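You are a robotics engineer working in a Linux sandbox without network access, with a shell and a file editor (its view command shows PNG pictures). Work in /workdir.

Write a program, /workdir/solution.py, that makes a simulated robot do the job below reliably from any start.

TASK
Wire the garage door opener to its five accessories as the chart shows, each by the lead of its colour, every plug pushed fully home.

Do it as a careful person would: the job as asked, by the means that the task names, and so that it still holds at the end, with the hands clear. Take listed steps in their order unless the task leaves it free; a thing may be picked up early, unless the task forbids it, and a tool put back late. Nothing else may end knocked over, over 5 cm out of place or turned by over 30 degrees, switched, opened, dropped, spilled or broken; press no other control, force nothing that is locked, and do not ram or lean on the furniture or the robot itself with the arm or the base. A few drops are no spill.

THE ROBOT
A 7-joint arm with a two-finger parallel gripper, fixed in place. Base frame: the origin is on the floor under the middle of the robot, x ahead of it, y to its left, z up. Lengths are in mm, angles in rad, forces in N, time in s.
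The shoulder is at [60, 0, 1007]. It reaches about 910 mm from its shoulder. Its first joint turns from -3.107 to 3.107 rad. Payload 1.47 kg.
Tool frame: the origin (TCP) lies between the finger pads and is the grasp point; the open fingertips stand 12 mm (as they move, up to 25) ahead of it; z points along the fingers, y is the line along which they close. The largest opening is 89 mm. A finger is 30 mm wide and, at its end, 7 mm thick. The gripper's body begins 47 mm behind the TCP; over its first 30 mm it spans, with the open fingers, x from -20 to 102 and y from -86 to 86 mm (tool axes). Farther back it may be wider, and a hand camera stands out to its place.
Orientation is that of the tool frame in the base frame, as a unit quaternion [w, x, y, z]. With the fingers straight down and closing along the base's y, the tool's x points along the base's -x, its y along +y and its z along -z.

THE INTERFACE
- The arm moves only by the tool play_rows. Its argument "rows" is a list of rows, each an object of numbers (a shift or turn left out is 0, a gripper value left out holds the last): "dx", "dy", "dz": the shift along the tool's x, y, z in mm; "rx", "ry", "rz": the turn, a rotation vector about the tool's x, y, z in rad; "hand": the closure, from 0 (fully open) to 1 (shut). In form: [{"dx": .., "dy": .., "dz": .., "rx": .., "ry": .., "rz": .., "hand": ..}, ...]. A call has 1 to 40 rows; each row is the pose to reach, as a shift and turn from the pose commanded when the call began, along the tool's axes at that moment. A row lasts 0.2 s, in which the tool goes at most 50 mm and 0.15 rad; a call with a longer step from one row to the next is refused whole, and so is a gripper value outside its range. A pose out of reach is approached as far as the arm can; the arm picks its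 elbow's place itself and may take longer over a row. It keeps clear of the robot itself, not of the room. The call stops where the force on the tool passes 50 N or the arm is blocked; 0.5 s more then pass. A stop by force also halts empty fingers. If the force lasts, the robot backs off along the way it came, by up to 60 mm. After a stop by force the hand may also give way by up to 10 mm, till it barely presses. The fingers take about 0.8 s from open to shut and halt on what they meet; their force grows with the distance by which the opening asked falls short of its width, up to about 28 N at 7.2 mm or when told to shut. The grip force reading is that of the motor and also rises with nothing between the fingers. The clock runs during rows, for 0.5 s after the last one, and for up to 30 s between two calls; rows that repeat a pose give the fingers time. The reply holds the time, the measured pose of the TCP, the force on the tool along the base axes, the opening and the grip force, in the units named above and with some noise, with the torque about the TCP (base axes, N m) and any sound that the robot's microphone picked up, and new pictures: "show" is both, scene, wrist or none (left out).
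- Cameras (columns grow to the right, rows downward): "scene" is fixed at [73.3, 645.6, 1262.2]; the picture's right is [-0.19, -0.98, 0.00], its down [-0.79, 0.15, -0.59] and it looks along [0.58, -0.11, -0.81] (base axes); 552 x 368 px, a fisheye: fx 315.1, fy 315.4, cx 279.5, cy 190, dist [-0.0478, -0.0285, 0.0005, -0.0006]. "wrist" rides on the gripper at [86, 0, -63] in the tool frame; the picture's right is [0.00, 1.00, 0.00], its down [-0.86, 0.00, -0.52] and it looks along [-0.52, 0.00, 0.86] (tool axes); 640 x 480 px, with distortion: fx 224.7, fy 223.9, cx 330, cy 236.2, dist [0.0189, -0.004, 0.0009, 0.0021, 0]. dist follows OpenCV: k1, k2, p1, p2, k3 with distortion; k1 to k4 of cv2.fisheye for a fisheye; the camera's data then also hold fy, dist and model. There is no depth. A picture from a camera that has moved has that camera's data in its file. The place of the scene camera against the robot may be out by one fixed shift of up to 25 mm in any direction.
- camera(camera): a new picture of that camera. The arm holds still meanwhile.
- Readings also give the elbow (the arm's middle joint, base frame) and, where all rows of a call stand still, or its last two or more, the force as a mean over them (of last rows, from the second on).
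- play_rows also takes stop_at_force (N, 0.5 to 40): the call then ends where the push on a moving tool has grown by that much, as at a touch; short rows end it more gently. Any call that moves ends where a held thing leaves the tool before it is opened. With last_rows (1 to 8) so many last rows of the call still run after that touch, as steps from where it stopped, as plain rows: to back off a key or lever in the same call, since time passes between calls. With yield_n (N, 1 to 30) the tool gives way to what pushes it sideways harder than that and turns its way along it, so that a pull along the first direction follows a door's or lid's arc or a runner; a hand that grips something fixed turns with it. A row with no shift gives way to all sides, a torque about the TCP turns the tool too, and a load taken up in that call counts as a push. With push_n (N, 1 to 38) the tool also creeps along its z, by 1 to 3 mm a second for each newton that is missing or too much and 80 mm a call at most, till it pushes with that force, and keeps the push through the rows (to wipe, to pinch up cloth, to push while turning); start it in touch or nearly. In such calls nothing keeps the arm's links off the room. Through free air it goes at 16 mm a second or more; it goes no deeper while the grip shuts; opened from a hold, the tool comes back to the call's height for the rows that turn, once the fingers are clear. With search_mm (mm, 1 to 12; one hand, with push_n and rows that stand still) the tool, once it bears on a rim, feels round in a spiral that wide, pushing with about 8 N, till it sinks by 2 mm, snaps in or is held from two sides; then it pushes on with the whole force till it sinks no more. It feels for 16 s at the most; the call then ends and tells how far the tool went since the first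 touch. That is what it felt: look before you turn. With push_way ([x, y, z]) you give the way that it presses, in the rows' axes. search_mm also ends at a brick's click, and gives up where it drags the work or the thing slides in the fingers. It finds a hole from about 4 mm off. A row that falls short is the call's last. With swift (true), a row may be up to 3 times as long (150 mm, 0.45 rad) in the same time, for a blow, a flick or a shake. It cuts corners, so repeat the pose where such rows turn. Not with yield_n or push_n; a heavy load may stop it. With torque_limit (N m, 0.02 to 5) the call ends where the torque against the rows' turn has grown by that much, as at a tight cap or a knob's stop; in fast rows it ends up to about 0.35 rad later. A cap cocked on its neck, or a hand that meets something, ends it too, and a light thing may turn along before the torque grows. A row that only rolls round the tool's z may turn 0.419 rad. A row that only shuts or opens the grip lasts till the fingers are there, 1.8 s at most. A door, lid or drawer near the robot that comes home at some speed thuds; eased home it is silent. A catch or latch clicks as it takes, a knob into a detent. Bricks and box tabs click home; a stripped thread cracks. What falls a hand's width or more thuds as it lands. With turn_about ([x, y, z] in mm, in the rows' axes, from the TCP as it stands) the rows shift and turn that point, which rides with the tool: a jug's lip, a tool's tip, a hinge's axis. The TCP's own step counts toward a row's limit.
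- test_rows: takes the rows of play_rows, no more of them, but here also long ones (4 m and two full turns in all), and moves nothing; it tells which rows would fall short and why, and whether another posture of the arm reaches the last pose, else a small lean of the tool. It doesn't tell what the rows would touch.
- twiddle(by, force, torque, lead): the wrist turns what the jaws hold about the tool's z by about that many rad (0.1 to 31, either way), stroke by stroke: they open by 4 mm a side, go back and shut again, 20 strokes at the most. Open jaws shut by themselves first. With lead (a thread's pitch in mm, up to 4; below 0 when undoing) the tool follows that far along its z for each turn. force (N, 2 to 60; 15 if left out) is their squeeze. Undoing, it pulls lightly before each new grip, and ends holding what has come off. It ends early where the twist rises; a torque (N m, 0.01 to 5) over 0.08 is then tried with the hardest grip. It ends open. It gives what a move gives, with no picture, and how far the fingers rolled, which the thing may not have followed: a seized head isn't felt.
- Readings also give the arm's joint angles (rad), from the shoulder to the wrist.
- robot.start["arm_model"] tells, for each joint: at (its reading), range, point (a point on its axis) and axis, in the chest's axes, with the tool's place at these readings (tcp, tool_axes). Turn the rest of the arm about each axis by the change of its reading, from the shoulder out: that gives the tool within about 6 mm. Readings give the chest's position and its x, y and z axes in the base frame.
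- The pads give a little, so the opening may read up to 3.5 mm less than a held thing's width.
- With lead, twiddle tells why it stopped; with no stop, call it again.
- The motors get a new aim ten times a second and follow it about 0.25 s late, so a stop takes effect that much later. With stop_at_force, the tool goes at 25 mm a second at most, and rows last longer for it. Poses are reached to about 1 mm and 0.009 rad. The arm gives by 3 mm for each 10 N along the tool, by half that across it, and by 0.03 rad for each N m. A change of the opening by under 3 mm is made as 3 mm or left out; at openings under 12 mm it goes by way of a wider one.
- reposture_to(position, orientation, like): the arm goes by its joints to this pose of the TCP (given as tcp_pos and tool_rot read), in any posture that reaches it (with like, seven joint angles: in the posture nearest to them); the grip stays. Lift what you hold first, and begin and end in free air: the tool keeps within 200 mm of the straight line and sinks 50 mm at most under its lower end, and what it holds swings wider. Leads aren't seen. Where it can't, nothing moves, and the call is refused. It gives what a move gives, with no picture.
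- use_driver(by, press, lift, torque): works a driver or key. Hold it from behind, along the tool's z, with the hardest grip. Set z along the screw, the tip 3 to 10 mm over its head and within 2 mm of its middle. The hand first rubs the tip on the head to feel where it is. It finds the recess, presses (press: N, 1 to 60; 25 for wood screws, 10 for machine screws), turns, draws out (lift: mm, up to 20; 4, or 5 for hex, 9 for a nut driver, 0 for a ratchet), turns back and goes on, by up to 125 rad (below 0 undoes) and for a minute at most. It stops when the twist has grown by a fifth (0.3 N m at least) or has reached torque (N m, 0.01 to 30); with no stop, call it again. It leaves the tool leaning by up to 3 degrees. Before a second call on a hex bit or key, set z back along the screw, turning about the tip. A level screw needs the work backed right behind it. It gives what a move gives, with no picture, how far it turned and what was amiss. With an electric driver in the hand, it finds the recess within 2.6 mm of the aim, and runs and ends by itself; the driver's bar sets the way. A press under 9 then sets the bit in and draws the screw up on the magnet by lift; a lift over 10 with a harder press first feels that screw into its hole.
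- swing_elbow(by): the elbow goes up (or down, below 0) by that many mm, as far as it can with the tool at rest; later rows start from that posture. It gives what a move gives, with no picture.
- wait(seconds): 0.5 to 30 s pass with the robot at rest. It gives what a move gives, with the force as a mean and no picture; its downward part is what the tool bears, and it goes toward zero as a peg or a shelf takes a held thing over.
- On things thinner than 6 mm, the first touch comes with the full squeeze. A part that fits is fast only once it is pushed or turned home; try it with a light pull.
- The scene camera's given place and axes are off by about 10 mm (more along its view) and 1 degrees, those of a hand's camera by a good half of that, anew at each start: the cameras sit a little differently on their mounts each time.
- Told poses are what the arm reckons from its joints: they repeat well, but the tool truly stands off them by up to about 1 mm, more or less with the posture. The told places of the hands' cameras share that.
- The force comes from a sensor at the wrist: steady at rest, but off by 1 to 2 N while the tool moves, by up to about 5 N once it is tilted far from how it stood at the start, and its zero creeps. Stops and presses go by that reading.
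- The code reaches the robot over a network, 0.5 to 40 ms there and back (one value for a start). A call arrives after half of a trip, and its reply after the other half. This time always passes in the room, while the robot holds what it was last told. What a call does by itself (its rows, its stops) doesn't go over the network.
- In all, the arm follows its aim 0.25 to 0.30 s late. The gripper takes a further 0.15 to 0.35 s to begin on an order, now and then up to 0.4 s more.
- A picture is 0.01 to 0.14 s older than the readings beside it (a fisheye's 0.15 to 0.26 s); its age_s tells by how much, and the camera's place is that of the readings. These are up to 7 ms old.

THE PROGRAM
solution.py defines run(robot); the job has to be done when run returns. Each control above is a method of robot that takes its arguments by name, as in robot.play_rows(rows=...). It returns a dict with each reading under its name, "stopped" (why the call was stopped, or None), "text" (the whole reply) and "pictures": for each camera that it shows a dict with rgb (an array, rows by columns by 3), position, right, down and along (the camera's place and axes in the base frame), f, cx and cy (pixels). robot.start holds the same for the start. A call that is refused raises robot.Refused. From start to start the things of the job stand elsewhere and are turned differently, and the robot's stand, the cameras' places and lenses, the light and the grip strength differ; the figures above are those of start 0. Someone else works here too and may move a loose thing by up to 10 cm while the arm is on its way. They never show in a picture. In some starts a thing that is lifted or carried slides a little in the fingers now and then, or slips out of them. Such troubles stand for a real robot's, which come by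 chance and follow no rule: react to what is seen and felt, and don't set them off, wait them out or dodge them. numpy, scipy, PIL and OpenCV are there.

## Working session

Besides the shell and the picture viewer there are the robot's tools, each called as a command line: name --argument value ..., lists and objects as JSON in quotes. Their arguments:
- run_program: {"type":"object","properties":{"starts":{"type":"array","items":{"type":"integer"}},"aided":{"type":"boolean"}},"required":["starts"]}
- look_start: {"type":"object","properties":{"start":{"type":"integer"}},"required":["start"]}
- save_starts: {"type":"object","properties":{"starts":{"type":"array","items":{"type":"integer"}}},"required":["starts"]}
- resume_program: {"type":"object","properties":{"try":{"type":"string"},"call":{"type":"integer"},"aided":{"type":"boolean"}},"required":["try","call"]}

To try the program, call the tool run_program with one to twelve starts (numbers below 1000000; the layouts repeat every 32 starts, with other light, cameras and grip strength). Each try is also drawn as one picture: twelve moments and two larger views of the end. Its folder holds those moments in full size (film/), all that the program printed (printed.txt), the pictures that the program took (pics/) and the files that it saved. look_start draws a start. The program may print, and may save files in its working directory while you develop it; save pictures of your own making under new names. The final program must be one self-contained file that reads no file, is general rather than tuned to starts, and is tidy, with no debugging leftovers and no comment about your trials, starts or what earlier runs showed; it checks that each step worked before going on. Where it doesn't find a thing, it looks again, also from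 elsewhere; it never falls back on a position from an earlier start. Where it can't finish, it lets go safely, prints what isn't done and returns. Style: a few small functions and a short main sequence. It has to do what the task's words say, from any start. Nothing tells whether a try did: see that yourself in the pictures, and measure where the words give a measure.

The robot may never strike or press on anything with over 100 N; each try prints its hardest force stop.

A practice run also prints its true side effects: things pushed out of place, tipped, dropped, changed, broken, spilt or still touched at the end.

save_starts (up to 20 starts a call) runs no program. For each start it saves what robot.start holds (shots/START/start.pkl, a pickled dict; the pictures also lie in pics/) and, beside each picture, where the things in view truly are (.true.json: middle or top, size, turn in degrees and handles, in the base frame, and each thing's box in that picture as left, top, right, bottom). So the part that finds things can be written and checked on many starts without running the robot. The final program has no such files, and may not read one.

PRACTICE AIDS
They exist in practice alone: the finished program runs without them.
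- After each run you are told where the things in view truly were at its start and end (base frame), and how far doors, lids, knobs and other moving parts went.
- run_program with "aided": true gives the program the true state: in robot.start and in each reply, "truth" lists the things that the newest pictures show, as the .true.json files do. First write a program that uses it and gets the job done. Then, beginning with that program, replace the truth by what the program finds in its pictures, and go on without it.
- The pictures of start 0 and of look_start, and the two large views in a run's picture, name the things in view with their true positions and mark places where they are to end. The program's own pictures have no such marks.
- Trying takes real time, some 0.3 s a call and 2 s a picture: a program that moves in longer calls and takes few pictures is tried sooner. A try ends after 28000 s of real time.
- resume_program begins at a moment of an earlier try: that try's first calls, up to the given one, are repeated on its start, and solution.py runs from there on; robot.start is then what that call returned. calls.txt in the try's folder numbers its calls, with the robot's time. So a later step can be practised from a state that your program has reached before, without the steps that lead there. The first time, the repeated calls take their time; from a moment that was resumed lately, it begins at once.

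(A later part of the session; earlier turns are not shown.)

View /workdir/view/a.png

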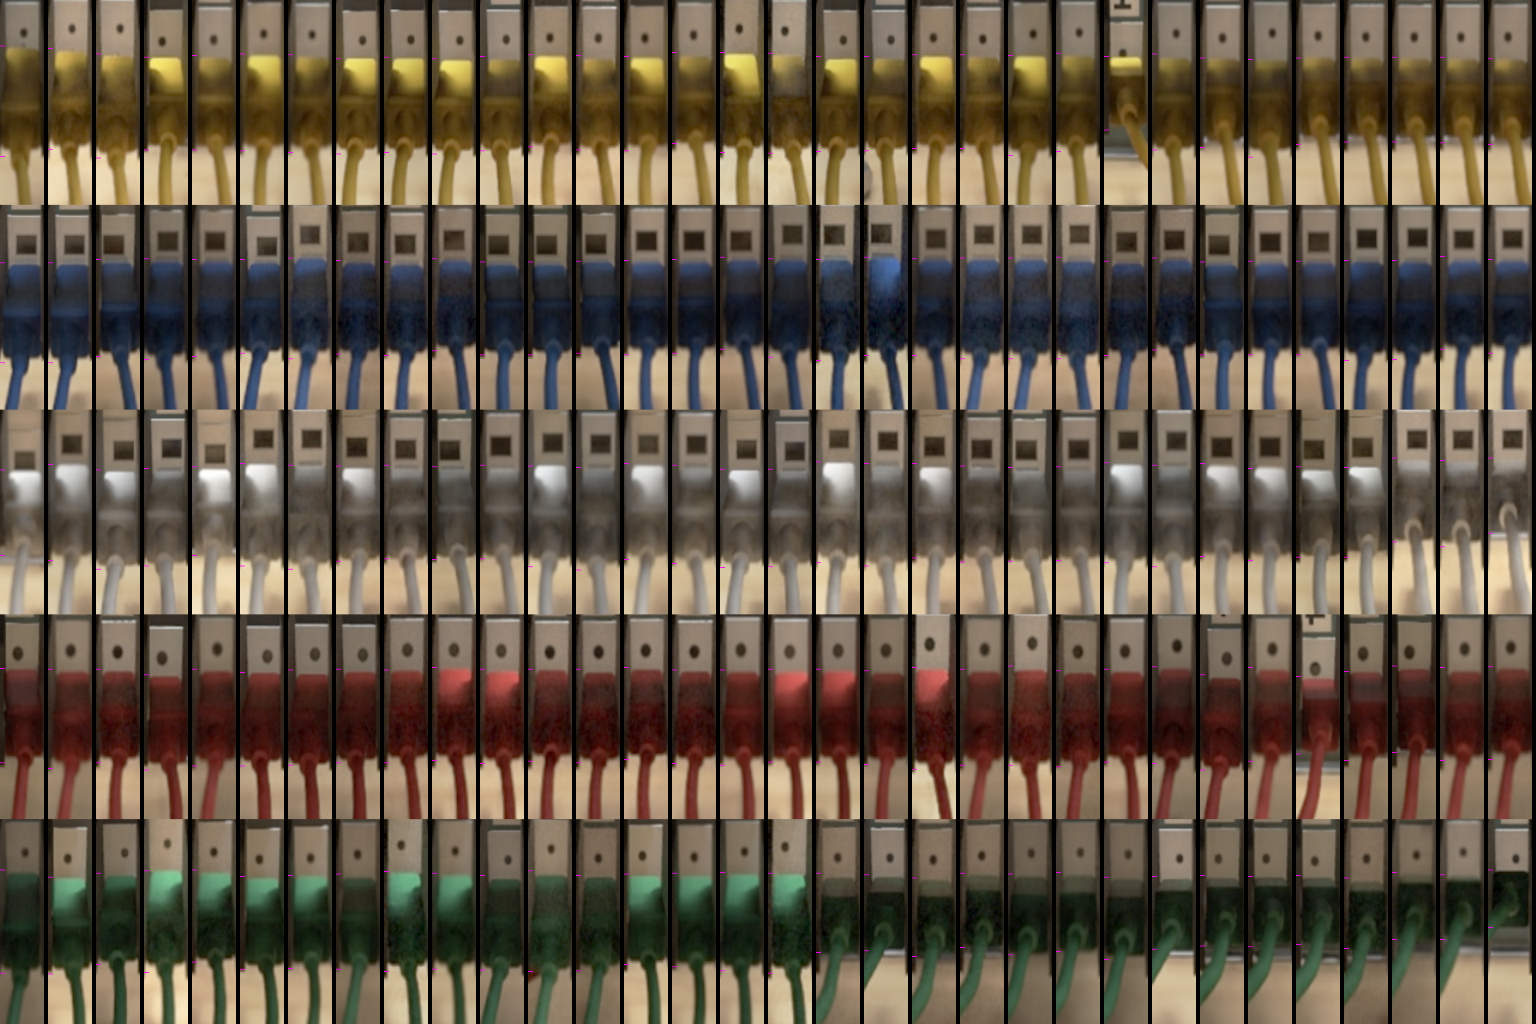

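```bash
cd /workdir && wc -l src/*.py dev/*.py && cat src/10_head.py src/20_arm.py
```

```text
   67 src/10_head.py
  146 src/20_arm.py
   47 src/30_view.py
   88 src/40_row.py
   30 src/45_survey.py
  102 src/50_plugs.py
  162 src/60_grasp.py
  114 src/70_insert.py
  177 src/80_main.py
   40 dev/ba1.py
   35 dev/base.py
   24 dev/cam.py
   32 dev/devhead.py
   16 dev/e1.py
   36 dev/e2.py
   69 dev/e3.py
   20 dev/e4.py
   25 dev/ev.py
   18 dev/hand_data.py
   22 dev/kin.py
   23 dev/lib.py
   16 dev/mosaic.py
   30 dev/row.py
   17 dev/run.py
   19 dev/sheet.py
   39 dev/sum.py
   30 dev/t.py
   12 dev/t2.py
 1456 total
"""Wire the garage door opener to its five accessories, using the hand camera and the force sensor."""
import cv2
import numpy as np
from scipy.optimize import least_squares, minimize
from scipy.spatial.transform import Rotation

UP = np.array([0.0, 0.0, 1.0])

# The equipment, in mm. Sockets lie in one row; their places count leftward from port 3.
BENCH_HEIGHT = 740.0  # a first guess for the search; it is measured afterwards
SOCKET_HEIGHT = 50.0
SOCKETS = {  # name: place, width and height of the opening
    "port 1": (90, 4.5, 4.5), "port 2": (45, 13, 9), "port 3": (0, 13, 9),
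    "port 4": (-45, 6.5, 6.5), "port 5": (-90, 4.5, 4.5),
    "beam sender": (300, 4.5, 4.5), "wall control": (200, 13, 9), "entry keypad": (-190, 13, 9),
    "backup battery": (-287, 6.5, 6.5), "beam receiver": (-378, 4.5, 4.5),
}
CHART = {
    "yellow": ("port 1", "beam sender"), "blue": ("port 2", "entry keypad"),
    "white": ("port 3", "wall control"), "red": ("port 4", "backup battery"),
    "green": ("port 5", "beam receiver"),
}
LANES = {  # the places between which a lead's second plug waits, so that no other cable comes to hang over it
    "yellow": (225, 260), "blue": (-8, 8), "white": (90, 160), "red": (-245, -80), "green": (-343, -323),
}
ORDER = [  # a socket that comes up again has its lead's lane checked once more
    "beam receiver", "backup battery", "wall control", "port 2", "beam receiver", "port 4",
    "wall control", "entry keypad", "beam sender", "port 3", "port 1", "port 5",
]
COLOURS = {name: colour for colour, names in CHART.items() for name in names}
TIP = {"yellow": 12.0, "blue": 11.0, "white": 11.0, "red": 8.0, "green": 12.0}
HUES = {  # log(red / green) and log(blue / green), less those of the wood
    "wood": (0.02, 0.0), "yellow": (-0.03, -0.52), "blue": (-0.5, 0.78), "white": (-0.18, 0.3),
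    "red": (0.65, 0.3), "green": (-0.65, 0.0),
}
BODY, THICK, SLEEVE = 28.0, 15.0, 10.5  # a plug's body: its length, its width and height; its cable sleeve's width
TILT = 0.26  # the fingers lean toward the plug's tip, which keeps the hand off the devices
OPENING = 24.0  # narrow, so that no cable gets in beside a plug
GRIP_BACK = 12.0  # from the middle of a plug's body to the TCP
STANDOFF = 42.0  # from a plug's body to the front, where the socket shows beyond the plug
CLEAR = 150.0  # a height for the TCP above all cables and devices
CAMERA = np.array([86.0, 0.0, -63.0])  # in the tool frame
FINGER_EDGE = np.array([-15.0, 0.0, 24.5])  # the fingertips' leading edge, likewise


def pose_of(reply):
    return np.array(reply["tcp_pos"], float), Rotation.from_quat(np.roll(reply["tool_rot"], -1)).as_matrix()


def axes(yaw):
    """The level directions ahead and to the left for this heading."""
    return np.array([np.cos(yaw), np.sin(yaw), 0.0]), np.array([-np.sin(yaw), np.cos(yaw), 0.0])


def turn(vector):
    return Rotation.from_rotvec(vector).as_matrix()


def attitude(yaw, tilt=0.0):
    """Fingers down and leaning ahead by tilt, camera behind them."""
    ahead, left = axes(yaw)
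    return np.column_stack([-ahead, left, -UP]) @ turn([0, -tilt, 0])


def wrap(angle):
    return (angle + np.pi) % (2 * np.pi) - np.pi


class Kinematics:
    """The arm's model, used to pick postures from which a whole sequence of poses can be reached."""

    def __init__(self, start):
        model, chest = start["arm_model"], np.array(start["chest position"])
        self.zero, self.limits = np.array(model["at"]), np.array(model["range"])
        self.points, self.axes = np.array(model["point"]) + chest, np.array(model["axis"])
        self.tcp, self.tool = np.array(model["tcp"]) + chest, np.array(model["tool_axes"]).T

    def forward(self, joints):
        rotation, shift, directions, points = np.eye(3), np.zeros(3), [], []
        for axis, point, step in zip(self.axes, self.points, turn(self.axes * (joints - self.zero)[:, None])):
            directions.append(rotation @ axis)
            points.append(rotation @ point + shift)
            shift, rotation = shift + rotation @ (point - step @ point), rotation @ step
        tcp = rotation @ self.tcp + shift
        return tcp, rotation @ self.tool, np.c_[np.cross(directions, tcp - points) / 300, directions].T

    def solve(self, position, rotation, joints):
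        for _ in range(40):
            tcp, tool, jacobian = self.forward(joints)
            error = np.r_[(position - tcp) / 300, Rotation.from_matrix(rotation @ tool.T).as_rotvec()]
            if np.linalg.norm(error) < 0.003:
                return joints
            step = jacobian.T @ np.linalg.solve(jacobian @ jacobian.T + 1e-3 * np.eye(6), error)
            joints = joints + step * min(1, 0.3 / abs(step).max())
        return None

    def nearer(self, position, radius):
        """The position, drawn in to this distance from the arm's upright axis."""
        outward = (position - self.points[0]) * [1, 1, 0]
        return position - outward * max(0, 1 - radius / np.linalg.norm(outward))

    def strain(self, joints, poses):
        """How awkward it is to go through the poses from these joints: 0 is ideal, 10 and more impossible."""
        course, here = [joints], self.forward(joints)[:2]
        for pose in poses:
            for between in interpolate(here, pose, 50, 0.2):
                course.append(self.solve(*between, course[-1]))
                if course[-1] is None:
                    return 100.0
            here = pose
        course = np.array(course)
        room = min((course - self.limits[:, 0]).min(), (self.limits[:, 1] - course).min(), course[:, 3].min() - 0.5)
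        swing = abs(course[:, 2]).max()
        return 30 * max(0.3 - room, 0) + swing + 10 * (room < 0 or swing > 1.5)

    def posture(self, poses):
        """The least strain for the poses, and the joints at the first pose that give it."""
        position, rotation = poses[0]
        bearing = np.arctan2(*(position - self.points[0])[1::-1])
        wrist = bearing - np.arctan2(-rotation[0, 1], rotation[1, 1]) - np.pi
        options = [(100.0, None)]
        for swing in (0, -0.4, 0.4, -0.7, 0.7, -1.0, 1.0, -1.3, 1.3):
            seed = [bearing + swing, 0.35 + 0.3 * swing ** 2, -swing, 2.0, 0.8 * swing, 0.6, wrist - 0.5 * swing]
            for flipped in (0, 1):
                joints = self.solve(position, rotation, seed + flipped * np.array([0, 0.3, 0, -0.5, np.pi, -1.2, np.pi]))
                if joints is not None:
                    options.append((self.strain(wrap(joints), poses[1:]) + 0.5 * flipped, wrap(joints)))
        return min(options, key=lambda option: option[0])


def interpolate(begin, end, step, angle):
    """Evenly spaced poses after begin, up to end."""
    shift, spin = end[0] - begin[0], Rotation.from_matrix(begin[1].T @ end[1]).as_rotvec()
    count = int(max(1, np.ceil(np.linalg.norm(shift) / step), np.ceil(np.linalg.norm(spin) / angle)))
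    return [(begin[0] + shift * i / count, begin[1] @ turn(spin * i / count)) for i in range(1, count + 1)]


class Arm:
    """Moves in the base frame. Keeps the last reply, the measured pose and the commanded one (aim)."""

    def __init__(self, robot):
        self.robot, self.kinematics, self.sounds = robot, Kinematics(robot.start), []
        self.read(robot.start, resync=True)

    def read(self, reply, resync=False):
        self.reply, (self.position, self.rotation) = reply, pose_of(reply)
        self.force = np.array(reply.get("mean force", reply["contact_force"]), float)
        self.joints, self.width = np.array(reply["joint angles"]), reply["gripper_width"]
        self.stopped = reply["stopped"] is not None or "out of reach" in reply["text"]
        self.sounds += [sound for sound in ("snap", "pop") if sound in str(reply.get("heard"))]
        if resync or self.stopped:
            self.aim = self.position, self.rotation

    def move(self, position=None, rotation=None, via=(), opening=None, step=45.0, rest=0, **options):
        """Go straight to a pose, by way of the poses in via; step is the distance per row, rest the rows at the end."""
        goal = self.aim[0] if position is None else position, self.aim[1] if rotation is None else rotation
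        corners = [self.aim, *via, goal]
        poses = [pose for pair in zip(corners, corners[1:]) for pose in interpolate(*pair, step, 0.13)] + [goal] * rest
        hand = {} if opening is None else {"hand": float(1 - opening / 88.0)}
        while poses:
            batch, poses, (origin, frame) = poses[:40], poses[40:], self.aim
            rows = [np.r_[frame.T @ (p - origin), Rotation.from_matrix(frame.T @ r).as_rotvec()] for p, r in batch]
            rows = [dict(zip(("dx", "dy", "dz", "rx", "ry", "rz"), row.tolist()), **hand) for row in rows]
            self.aim = batch[-1]
            self.read(self.robot.play_rows(rows=rows, **options))
            if self.stopped:
                return False
        return True

    def settle(self, position, rotation):
        """Go to a pose in free air, and take out what error remains."""
        self.move(position, rotation, step=15, rest=1)
        for _ in range(2):
            error, twist = position - self.position, rotation @ self.rotation.T
            if np.linalg.norm(error) > 0.3 or Rotation.from_matrix(twist).magnitude() > 0.008:
                self.move(self.aim[0] + error, twist @ self.aim[1], rest=1)
                self.aim = self.aim if np.linalg.norm(error) < 1 else (position, rotation)

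    def prepare(self, poses, clear):
        """Go to the first pose, in a posture that also reaches the others; clear is a height above all things."""
        (position, rotation), here = poses[0], self.aim
        lifted, above = (np.r_[p[:2], max(p[2], clear)] for p in (here[0], position))
        via = [(lifted, here[1]), (above, rotation)]
        present = self.kinematics.strain(self.joints, [*via, *poses])
        for radius in (500, 430):
            high = self.kinematics.nearer(np.r_[above[:2], max(above[2], clear + 110)], radius)
            strain, joints = self.kinematics.posture([(high, rotation), (above, rotation), *poses])
            if present < min(strain + (0.5 if poses[1:] else 4), 10):
                return self.move(position, rotation, via=via)
            if strain >= 10:
                return False
            self.move(self.kinematics.nearer(np.r_[self.aim[0][:2], high[2]], radius), via=via[:radius == 500])
            if self.reposture(high, rotation, joints):
                return self.move(position, rotation, via=via[1:])
            present = np.inf
        return False

    def reposture(self, position, rotation, joints, splits=2):
        """Change to these joints; where the robot finds no way, go there in halves."""
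        quaternion = np.roll(Rotation.from_matrix(rotation).as_quat(), 1)
        try:
            self.read(self.robot.reposture_to(position=position.tolist(), orientation=quaternion.tolist(),
                                              like=joints.tolist()), resync=True)
            return not self.stopped
        except self.robot.Refused:
            middle, spot = (self.joints + joints) / 2, (self.position + position) / 2 + 40 * UP
            return bool(splits) and self.reposture(spot, self.kinematics.forward(middle)[1], middle, splits - 1) \
                and self.reposture(position, rotation, joints, splits - 1)

    def look(self, mount):
        self.move(rest=0, show="wrist")
        return View(self.reply, mount)
```

```bash
cd /workdir && cat src/30_view.py src/40_row.py src/45_survey.py
```

```text
class View:
    """A picture of the hand camera, with the pose it was taken from."""

    def __init__(self, reply, mount):
        data = reply["pictures"]["wrist"]
        self.rgb = data["rgb"].astype(np.float32)
        self.grey = np.log(self.rgb.mean(2) + 10)
        self.lens = data["f"], data["fy"], data["cx"], data["cy"], *data["dist"]
        self.tcp, self.tool = pose_of(reply)
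        self.told = self.tcp + self.tool @ CAMERA, np.column_stack([data["right"], data["down"], data["along"]])
        self.correct(mount)

    def correct(self, mount):
        """Apply the shift and turn by which the camera really sits off its told place."""
        position, rotation = self.told
        self.position, self.rotation = position + rotation @ mount[:3], rotation @ turn(mount[3:])

    def project(self, points):
        fx, fy, cx, cy, k1, k2, p1, p2, k3 = self.lens
        local = (points - self.position) @ self.rotation
        x, y = (local[..., i] / np.maximum(local[..., 2], 1e-3) for i in (0, 1))
        r2 = np.minimum(x * x + y * y, 5.0)
        gain = 1 + r2 * (k1 + r2 * (k2 + r2 * k3))
        return np.stack([cx + fx * (x * gain + 2 * p1 * x * y + p2 * (r2 + 2 * x * x)),
                         cy + fy * (y * gain + 2 * p2 * x * y + p1 * (r2 + 2 * y * y))], -1)

    def sample(self, image, points):
        """The image's values at a 2-D array of points in the room; 0 outside the picture."""
        pixels = self.project(points).astype(np.float32)
        return cv2.remap(image, pixels[..., 0], pixels[..., 1], cv2.INTER_LINEAR)


def grid(centre, down, across, height, width, step):
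    """Points on a plane around centre, as a 2-D array."""
    rows, columns = (np.arange(-round(size / step / 2), round(size / step / 2) + 1) * step for size in (height, width))
    return centre + rows[:, None, None] * down + columns[:, None] * across


def correlate(image, pattern, floor):
    """Normalised correlation that fades where the image has less contrast than floor."""
    pattern = np.float32((pattern - pattern.mean()) / pattern.std() / pattern.size)
    box = np.full_like(pattern, 1 / pattern.size)
    fit, mean, power = (cv2.matchTemplate(a, b, cv2.TM_CCORR)
                        for a, b in ((image, pattern), (image, box), (image ** 2, box)))
    return fit / np.sqrt(np.maximum(power - mean ** 2, 0) + floor ** 2)


def find_opener(view, step=2.5):
    """The best match for the opener's front (pale strip and number tags on a dark face): score, port 3, heading."""
    grey = cv2.GaussianBlur(view.grey, (0, 0), 0.8)
    heights = BENCH_HEIGHT + SOCKET_HEIGHT + np.array([-26, -9, 9, 21, 35, 46])
    places = np.arange(-117.5, 118, step)
    strip = abs(places) < 112.5
    tags = strip & (abs((places + 22.5) % 45 - 22.5) < 10)
    pattern = np.array([0 * strip, strip, strip, tags, tags, 0 * strip], float)
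    depths, sides = np.arange(350, 850, step), np.arange(-550, 550, step)
    best = (-1.0, None, None)
    for yaw in np.radians(np.arange(-45, 91, 2.5)):
        ahead, left = axes(yaw)
        points = depths[:, None, None, None] * ahead + heights[:, None, None] * UP + sides[:, None] * left
        score = correlate(view.sample(grey, points.reshape(-1, len(sides), 3)), pattern, 0.15)[::len(heights)]
        i, j = np.unravel_index(score.argmax(), score.shape)
        if score[i, j] > best[0]:
            port = depths[i] * ahead + sides[j + len(places) // 2] * left + (BENCH_HEIGHT + SOCKET_HEIGHT) * UP
            best = (score[i, j], port, yaw)
    return best


def find_hole(view, name, guess, yaw, reach, margin=4.5, step=0.25):
    """The middle of a socket's dark opening on the plane of the fronts, within reach of guess; or None."""
    _, width, height = SOCKETS[name]
    _, left = axes(yaw)
    shape = grid(np.zeros(2), np.array([1.0, 0]), np.array([0, 1.0]), height + 2 * margin, width + 2 * margin, step)
    inside = np.linalg.norm(shape / [height / 2, width / 2], ord=2 if width == height else np.inf, axis=-1) < 1
    pattern = -cv2.GaussianBlur(np.float32(inside), (0, 0), 0.6 / step)
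    points = grid(guess, UP, left, height + 2 * (margin + reach), width + 2 * (margin + reach), step)
    patch = np.exp(view.sample(view.grey, points))
    score = correlate(patch / np.percentile(patch, 70), pattern, 0.03)
    i, j = np.unravel_index(score.argmax(), score.shape)
    if score[i, j] < 0.75 or not (0 < i < score.shape[0] - 1 and 0 < j < score.shape[1] - 1):
        return None
    hole = patch[i:i + len(pattern), j:j + pattern.shape[1]]
    dark = np.clip((0.85 - hole / np.median(hole[~inside])) / 0.3, 0, 1) * cv2.dilate(np.uint8(inside), np.ones((11, 11)))
    if not dark.any():
        return None
    return np.average(points[i:i + len(pattern), j:j + pattern.shape[1]].reshape(-1, 3), 0, dark.ravel())


class Bench:
    """The row of sockets and the camera's true mount, fitted together to all sightings of the sockets."""

    def __init__(self, port, yaw):
        self.first = np.r_[np.zeros(6), port, yaw, [place for place, _, _ in SOCKETS.values()]]
        self.doubt = np.r_[5, 5, 10, [0.01] * 3, [20] * 3, 0.1, [0.05] * 5, [0.5] * 5]
        self.sightings, self.felt = [], False
        self.adopt(self.first)

    def adopt(self, values):
        self.values, self.mount, self.origin, self.yaw = values, values[:6], values[6:9], values[9]
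        self.ahead, self.left = axes(self.yaw)
        self.sockets = dict(zip(SOCKETS, self.origin + values[10:, None] * self.left))
        self.level = self.origin[2] - SOCKET_HEIGHT

    def feel(self, level):
        """Take the bench's height from a touch, which tells it better than the pictures do."""
        self.first[8], self.doubt[8], self.felt = level + SOCKET_HEIGHT, 0.05, True
        self.fit()

    def point(self, back, place, height):
        """So far back from the fronts, left of port 3 and above the bench."""
        return self.origin - back * self.ahead + place * self.left + (height - SOCKET_HEIGHT) * UP

    def locate(self, point):
        """The reverse of point."""
        return (point - self.origin + SOCKET_HEIGHT * UP) @ np.array([-self.ahead, self.left, UP]).T

    def sight(self, view, reach):
        view.correct(self.mount)
        near = [name for name, socket in self.sockets.items() if np.linalg.norm(socket - view.position) < 380]
        holes = {name: find_hole(view, name, self.sockets[name], self.yaw, reach) for name in near}
        self.sightings += [(view, name, view.project(hole)) for name, hole in holes.items() if hole is not None]

    def misfit(self, values):
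        self.adopt(values)
        for view in {view for view, _, _ in self.sightings}:
            view.correct(self.mount)
        errors = [view.project(self.sockets[name]) - pixel for view, name, pixel in self.sightings]
        return np.r_[np.ravel(errors) / 0.5, (values - self.first) / self.doubt]

    def fit(self):
        """Returns the typical error in pixels."""
        result = least_squares(self.misfit, self.values, loss="soft_l1", x_scale=self.doubt)
        return np.median(abs(self.misfit(result.x)[:-len(self.first)])) * 0.5 if self.sightings else np.inf


def survey(arm):
    """Find the row of devices and calibrate the camera on its sockets."""
    view = View(arm.reply, np.zeros(6))
    for bearing in (0.6, 0.2, 1.1, -0.3, 0.8, 0.4):
        score, port, yaw = find_opener(view)
        bench = calibrate(arm, Bench(port, yaw)) if score > 0.68 else None
        if bench:
            return bench
        arm.prepare([(350 * axes(bearing)[0] + 1060 * UP, attitude(bearing - 0.3, 0.2))], clear=1060)
        view = arm.look(np.zeros(6))
    return None


def calibrate(arm, bench):
    """Look at the sockets from several sides; returns the fitted bench, or None if they don't fit."""
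    views = []
    for back, place, height, yaw, tilt in ((120, 0, 150, 0, 0.45), (100, 180, 130, 0.55, 0.4), (100, 230, 130, -0.2, 0.15),
                                           (90, 60, 120, -0.7, 0.5), (100, -230, 130, -0.45, 0.45)):
        arm.prepare([(bench.point(back, place, height), attitude(bench.yaw + yaw, tilt))], clear=bench.level + 150 if views else 1000)
        views.append(arm.look(bench.mount))
        bench.sight(views[-1], 16)
        if len(bench.sightings) < 3:
            return None
        bench.fit()
    bench.sightings = []
    for view in views:
        bench.sight(view, 3)
    return bench if bench.fit() < 0.4 and {name for _, name, _ in bench.sightings} == set(SOCKETS) else None
```

```bash
cd /workdir && cat src/50_plugs.py src/60_grasp.py
```

```text
def paint(view, bench):
    """For each colour, how surely each pixel shows it (0 to 1); colours are judged against the bench's wood."""
    light = np.log(cv2.GaussianBlur(view.rgb, (0, 0), 0.7) + 4)
    spots = grid(bench.point(130, bench.locate(view.position)[1], 0), bench.ahead, bench.left, 220, 400, 4)
    wood = view.sample(light, spots).reshape(-1, 3)
    light -= np.median(wood[wood[:, 1] > 0], 0)
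    hue = light[..., [0, 2]] - light[..., 1:2]
    distance = np.array([np.linalg.norm(hue - np.float32(value), axis=-1) for value in HUES.values()])
    share = np.exp((distance.min(0) - distance) / 0.05)
    shares = dict(zip(HUES, share / share.sum(0)))
    shares["white"] *= 1 - cv2.dilate(shares["blue"], np.ones((3, 3)))  # blue blurred with wood looks white
    return shares


class Plug:
    """A plug on the bench: the middle of its body, the heading of its tip, and how well it matched."""

    def __init__(self, colour, centre, yaw, score=0.0):
        self.colour, self.centre, self.yaw, self.score = colour, centre, wrap(yaw), score
        self.ahead, self.left = axes(yaw)

    def points(self, local):
        """Points given along the plug, to its left and above its middle."""
        return self.centre + local @ np.array([self.ahead, self.left, UP])


def strip(begin, end, sides, height):
    """Points in a plug's own frame, in lines along it."""
    return np.array([[(x, y, height) for y in sides] for x in np.arange(begin, end + 0.1, 2.0)])


def outline(colour):
    """Probes around a plug's middle: on the plug, and beside it."""
    nose = TIP[colour] * (colour == "white")  # a white plug's metal tip looks like the plug itself
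    on = strip(-12, 12, (-5.5, -2, 2, 5.5), 7.5), strip(-26, -16, (-1.5, 1.5), 2), strip(16, 12 + nose, (-3, 3), 3)
    beside = (strip(-14, 14, (-9.5, 9.5), 0), strip(-26, -16, (-7.5, 7.5), 0),
              strip(16 + nose, 20 + nose, (-6, -3, 0, 3, 6), 0))
    return [np.concatenate([part.reshape(-1, 3) for part in parts]) for parts in (on, beside)]


def refine(view, own, evidence, plug):
    """The best fit near a plug's pose. Of a probe beside it, either the upper or the lower end is in view."""
    on, beside = outline(plug.colour)
    beside = beside + np.array([UP, -UP])[:, None] * THICK / 2

    def moved(change):
        return Plug(plug.colour, plug.centre + np.r_[change[:2], 0], plug.yaw + change[2] / 20)

    def misfit(change):
        trial = moved(change)
        spill = view.sample(own, trial.points(beside)).min(0).mean()
        return 1.5 * spill - view.sample(evidence, trial.points(on[None])).mean()

    fit = minimize(misfit, np.zeros(3), method="Nelder-Mead",
                   options=dict(initial_simplex=np.r_[np.zeros((1, 3)), 2 * np.eye(3)], xatol=0.05, fatol=1e-3))
    plug = moved(fit.x)
    cord, beyond = (view.sample(own, plug.points(strip(x, x + 10, np.arange(-9, 10, 1.5), -2))).max(1).mean()
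                    for x in (-42, 32))
    plug.score = -0.8 * fit.fun + 0.2 * (cord - beyond)
    return plug


def find_plugs(view, shares, colour, bench, around, reach):
    """The loose plugs of a colour within reach of a point, best match first."""
    evidence, step, half = shares[colour] - shares["wood"], 2.0, 16
    points = grid(np.r_[around[:2], bench.level + 11], *axes(0), *[2 * (reach + half * step)] * 2, step)
    plan, yaws, scores = view.sample(evidence, points), np.radians(np.arange(0, 360, 10)), []
    for yaw in yaws:
        pattern = np.zeros((2 * half + 1,) * 2, np.float32)
        for local, weight in zip(outline(colour), (0.5, -0.5)):
            spots = Plug(colour, np.zeros(3), yaw).points(local * (1.1 if weight < 0 else 1))[:, :2]
            np.add.at(pattern, tuple(np.clip(np.round(spots / step).astype(int) + half, 0, 2 * half).T), weight / len(local))
        scores.append(cv2.matchTemplate(plan, pattern, cv2.TM_CCORR))
    points, scores = points[half:-half, half:-half], np.array(scores)
    best = scores.max(0) * ((bench.origin - points) @ bench.ahead > 15)
    plugs = []
    while best.max() > 0.35 and len(plugs) < 4:
        i, j = np.unravel_index(best.argmax(), best.shape)
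        centre, yaw = np.r_[points[i, j, :2], bench.level + THICK / 2], yaws[scores[:, i, j].argmax()]
        plug = max((refine(view, shares[colour], evidence, Plug(colour, centre, yaw + flip)) for flip in (0, np.pi)),
                   key=lambda plug: plug.score + 0.03 * plug.ahead @ bench.ahead)
        offsets = points - plug.centre
        best[i, j] = best[(abs(offsets @ plug.ahead) < 36) & (abs(offsets @ plug.left) < 13)] = 0
        if 18 < bench.locate(plug.centre)[0] < 300 and all(np.linalg.norm(plug.centre - other.centre) > 13 for other in plugs):
            plugs.append(plug)
    return sorted(plugs, key=lambda plug: -plug.score)



def trace(view, shares, plug):
    """Poses along a plug's cable, from its sleeve on, each heading toward the plug."""
    course = [Plug(plug.colour, plug.points(np.array([-BODY, 0, -4.5])), plug.yaw)]
    while len(course) < 28:
        bends, last = np.linspace(-0.5, 0.5, 11), course[-1]
        rays = np.array([last.centre - np.outer((3, 6, 9, 12, 15), axes(last.yaw + bend)[0]) for bend in bends])
        fit = view.sample(shares[plug.colour], rays).mean(1) - 0.1 * abs(bends)
        if fit.max() < 0.15:
            break
        course.append(Plug(plug.colour, rays[fit.argmax(), 1], last.yaw + bends[fit.argmax()]))
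    return course


def hand_corners(opening):
    """The corners of the fingertips and of the gripper's body, in the tool frame."""
    return (np.array([(x, y, 24.5) for x in (-15, 15) for y in (-opening / 2 - 7, opening / 2 + 7)]),
            np.array([(x, y, -47) for x in (-20, 102) for y in (-86, 86)]))


def finger_drop(rotation):
    """How far the fingertips stand below the TCP."""
    return -(hand_corners(OPENING)[0] @ rotation[2]).min()


def grip_pose(plug, tilt=TILT):
    """The pose that holds a lying plug by its sides, with the fingertips just off the bench."""
    rotation = attitude(plug.yaw, tilt)
    return plug.centre - GRIP_BACK * plug.ahead + (finger_drop(rotation) + 1 - THICK / 2) * UP, rotation


def clears_devices(bench, position, rotation):
    fingers, body = (bench.locate(position + corners @ rotation.T)[:, 0] for corners in hand_corners(OPENING))
    return fingers.min() > 12 and body.min() > 8


def obstacles(view, shares, plug):
    """Where a picture shows cables other than the plug's own, and where it shows its own cable."""
    box = np.array([(x, y, z) for x in (-BODY, BODY) for y in (-10, 10) for z in (-8, 9)])
    outside = np.ones_like(view.grey)
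    cv2.fillConvexPoly(outside, cv2.convexHull(view.project(plug.points(box)).round().astype(np.int32)), 0)
    masks = {colour: shares[colour] * (outside if colour in ("white", plug.colour) else 1) for colour in CHART}
    own = masks.pop(plug.colour)
    return view, sum(masks.values()), own


def clutter(sights, position, rotation, depth):
    """The area of cable in the fingers' way, down to a depth below this pose. A spot counts if all pictures show cable."""
    down, across, sides = np.arange(-30, depth + 1, 3.0), np.arange(-17, 18, 2.0), np.arange(-21, 22, 2.0)
    local = np.stack(np.meshgrid(across, sides, down, indexing="ij"), -1).reshape(1, -1, 3)
    points, under = position + local @ rotation.T, abs(local[..., 1]) > OPENING / 2 - 2
    taken = [view.sample(others, points) + under * view.sample(own, points) for view, others, own in sights]
    return (np.min(taken, 0) > 0.5).reshape(-1, len(down)).any(1).sum() * 4.0


def choose_entry(sights, bench, plug, position, rotation):
    """The shift from the grip to the nearest place where the fingers can come down beside other cables."""
    sights = [obstacles(*sight, plug) for sight in sights]
    shifts = [x * plug.ahead + y * plug.left for x in range(-80, 61, 10) for y in (0, -25, 25, -40, 40, -55, 55)]
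    shifts = [shift for shift in shifts if not shift.any() or clears_devices(bench, position + shift, rotation)]

    def cost(shift):
        return (max(clutter(sights, position + shift, rotation, 15) - 12, 0) + 0.3 * np.linalg.norm(shift)
                + 15 * (abs(shift @ plug.left) > 1) + 10 * shift.any())
    return min(shifts, key=cost)


def clear_spot(sight, bench, plug, lane):
    """Where to lay a plug down: in the lane, near by and away from cables."""
    (view, others, own), back = obstacles(*sight, plug), bench.locate(plug.centre)[0]
    spots = [Plug(plug.colour, bench.point(back, place, THICK / 2), bench.yaw)
             for back in range(70, 151, 10) for place in np.linspace(lane[0] + 5, lane[1] - 5, 9)]

    def cost(spot):
        footprint = spot.points(strip(-44, 32, np.arange(-26, 27, 2.0), -2))
        return 4 * view.sample(others + 0.5 * own, footprint).sum() + 0.5 * np.linalg.norm(spot.centre - plug.centre)
    return min(spots, key=cost)


def touch_down(arm, position):
    """Come down at a grip's position till the fingertips touch; returns the height of what they touched."""
    axis = arm.aim[1][:, 2]
    if arm.move(position + 8 * UP, via=[(position - 65 * axis, arm.aim[1])], step=10, stop_at_force=6):
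        arm.move(position - 6 * UP, step=1.5, stop_at_force=3)
    touched = arm.position[2] - finger_drop(arm.rotation)
    arm.settle(np.r_[position[:2], arm.position[2] + 1], arm.aim[1])
    return touched


def take(arm, bench, plug, grip, entry):
    """Shut the fingers on a plug, pushing cables aside on the way from the entry. Tells whether they hold it."""
    position, rotation = grip
    arm.move(position + entry - 90 * rotation[:, 2], rotation, opening=OPENING)
    if abs(entry @ plug.left) > 1:
        over = position + (THICK + 1) * UP
        arm.move(over + entry, via=[(position + entry - 65 * rotation[:, 2], rotation)], step=10, stop_at_force=6)
        arm.move(position, via=[(over, rotation)], step=5, stop_at_force=5)
    else:
        touched = touch_down(arm, position + entry)
        D('  touched', touched, touched - bench.level)  #D
        if touched - bench.level > 8:
            return False
        if entry.any():
            arm.move(np.r_[position[:2], arm.aim[0][2]], step=5, stop_at_force=6)
        elif touched - bench.level < (-0.5 if bench.felt else 3):
            bench.feel(touched)
    TAG('grip', plug.colour)  #D
    arm.move(opening=0, rest=1, show="wrist")
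    D('  width', arm.width, arm.reply['gripper_force'])  #D
    if arm.width > THICK + 1.2:  # a cable lies beside the plug: grip above it
        arm.move(opening=OPENING + 4, rest=1)
        arm.move(np.r_[arm.aim[0][:2], position[2] + 5.5], rest=1)
        arm.move(opening=0, rest=1, show="wrist")
        D('  width', arm.width, arm.reply['gripper_force'])  #D
    return abs(arm.width - THICK) < 1.2


def let_go(arm):
    arm.move(opening=OPENING, rest=1)
    arm.move(arm.aim[0] - 65 * arm.aim[1][:, 2], step=20)


def route(bench, start, held, target, tilt, height):
    """Poses that carry a held plug up to a height, across and down to the target."""
    rotation = attitude(target.yaw, tilt)
    end = target.centre - rotation @ held
    top = bench.level + height - (rotation @ held)[2]
    lifted = np.r_[start[0][:2], top] - max(0, 75 - bench.locate(start[0])[0]) * bench.ahead
    return [(lifted, start[1]), (np.r_[end[:2], top], rotation), (end, rotation)]


def carry(arm, poses):
    """Tells whether the plug got there, unhindered and still in the fingers."""
    *via, end = poses
    return arm.move(*end, via=via, step=15, stop_at_force=8) and abs(arm.width - THICK) < 2


def lay_down(arm, bench, held, spot, tilt, height):
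    """Carry the held plug over a spot, lower it till it bears on something, and let go."""
    above = Plug(spot.colour, spot.centre + 12 * UP, spot.yaw)
    carry(arm, route(bench, arm.aim, held, above, tilt, height))
    if arm.width > 3:
        floor = bench.level + finger_drop(arm.rotation) + 1
        arm.move(np.r_[arm.aim[0][:2], floor], step=3, stop_at_force=3)
    D('  laid', bench.locate(arm.position + arm.rotation @ held), arm.width, arm.reply['stopped'])  #D
    let_go(arm)


def tug(arm, bench, sight, plug, lane):
    """Draw a plug that is hard to grip into the open by its cable, which also turns it toward the devices."""
    sights, options = [obstacles(*sight, plug)], []
    for index, spot in enumerate(trace(*sight, plug)):
        for skew in (0, -0.4, 0.4, np.pi):
            rotation = attitude(spot.yaw + skew)
            grip = np.r_[spot.centre[:2], bench.level + finger_drop(rotation)], rotation
            if index > 1 and clears_devices(bench, *grip):
                cost = clutter(sights, *grip, 24) + 4 * abs(index - 6) + 30 * abs(skew) + 20 * abs(wrap(spot.yaw + skew - bench.yaw))
                options.append((cost, grip))
    for _, (position, rotation) in sorted(options, key=lambda option: option[0])[:24:3]:
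        back, place, height = bench.locate(position)
        back, place = np.clip(back, 110, 170), place + np.clip(np.clip(place, *lane) - place, -70, 70)
        poses = [(position + 20 * UP, rotation), (bench.point(back, place, height + 20), attitude(bench.yaw)),
                 (bench.point(back + 55, place, height + 6), attitude(bench.yaw))]
        if arm.prepare([(position + 100 * UP, rotation), (position, rotation), *poses], bench.level + CLEAR):
            touched = touch_down(arm, position)
            TAG('tug', plug.colour)  #D
            arm.move(opening=0, rest=1, show="wrist")
            D('  tug', bench.locate(position)[:2].round(), 'cost', _, 'touch', touched - bench.level, 'w', arm.width)  #D
            if 1 < arm.width < 7:
                arm.move(*poses[-1], via=poses[:-1], step=8, stop_at_force=5)
                D('  tugged', arm.stopped)  #D
            let_go(arm)
            return
    D('  no tug', len(options))  #D
```

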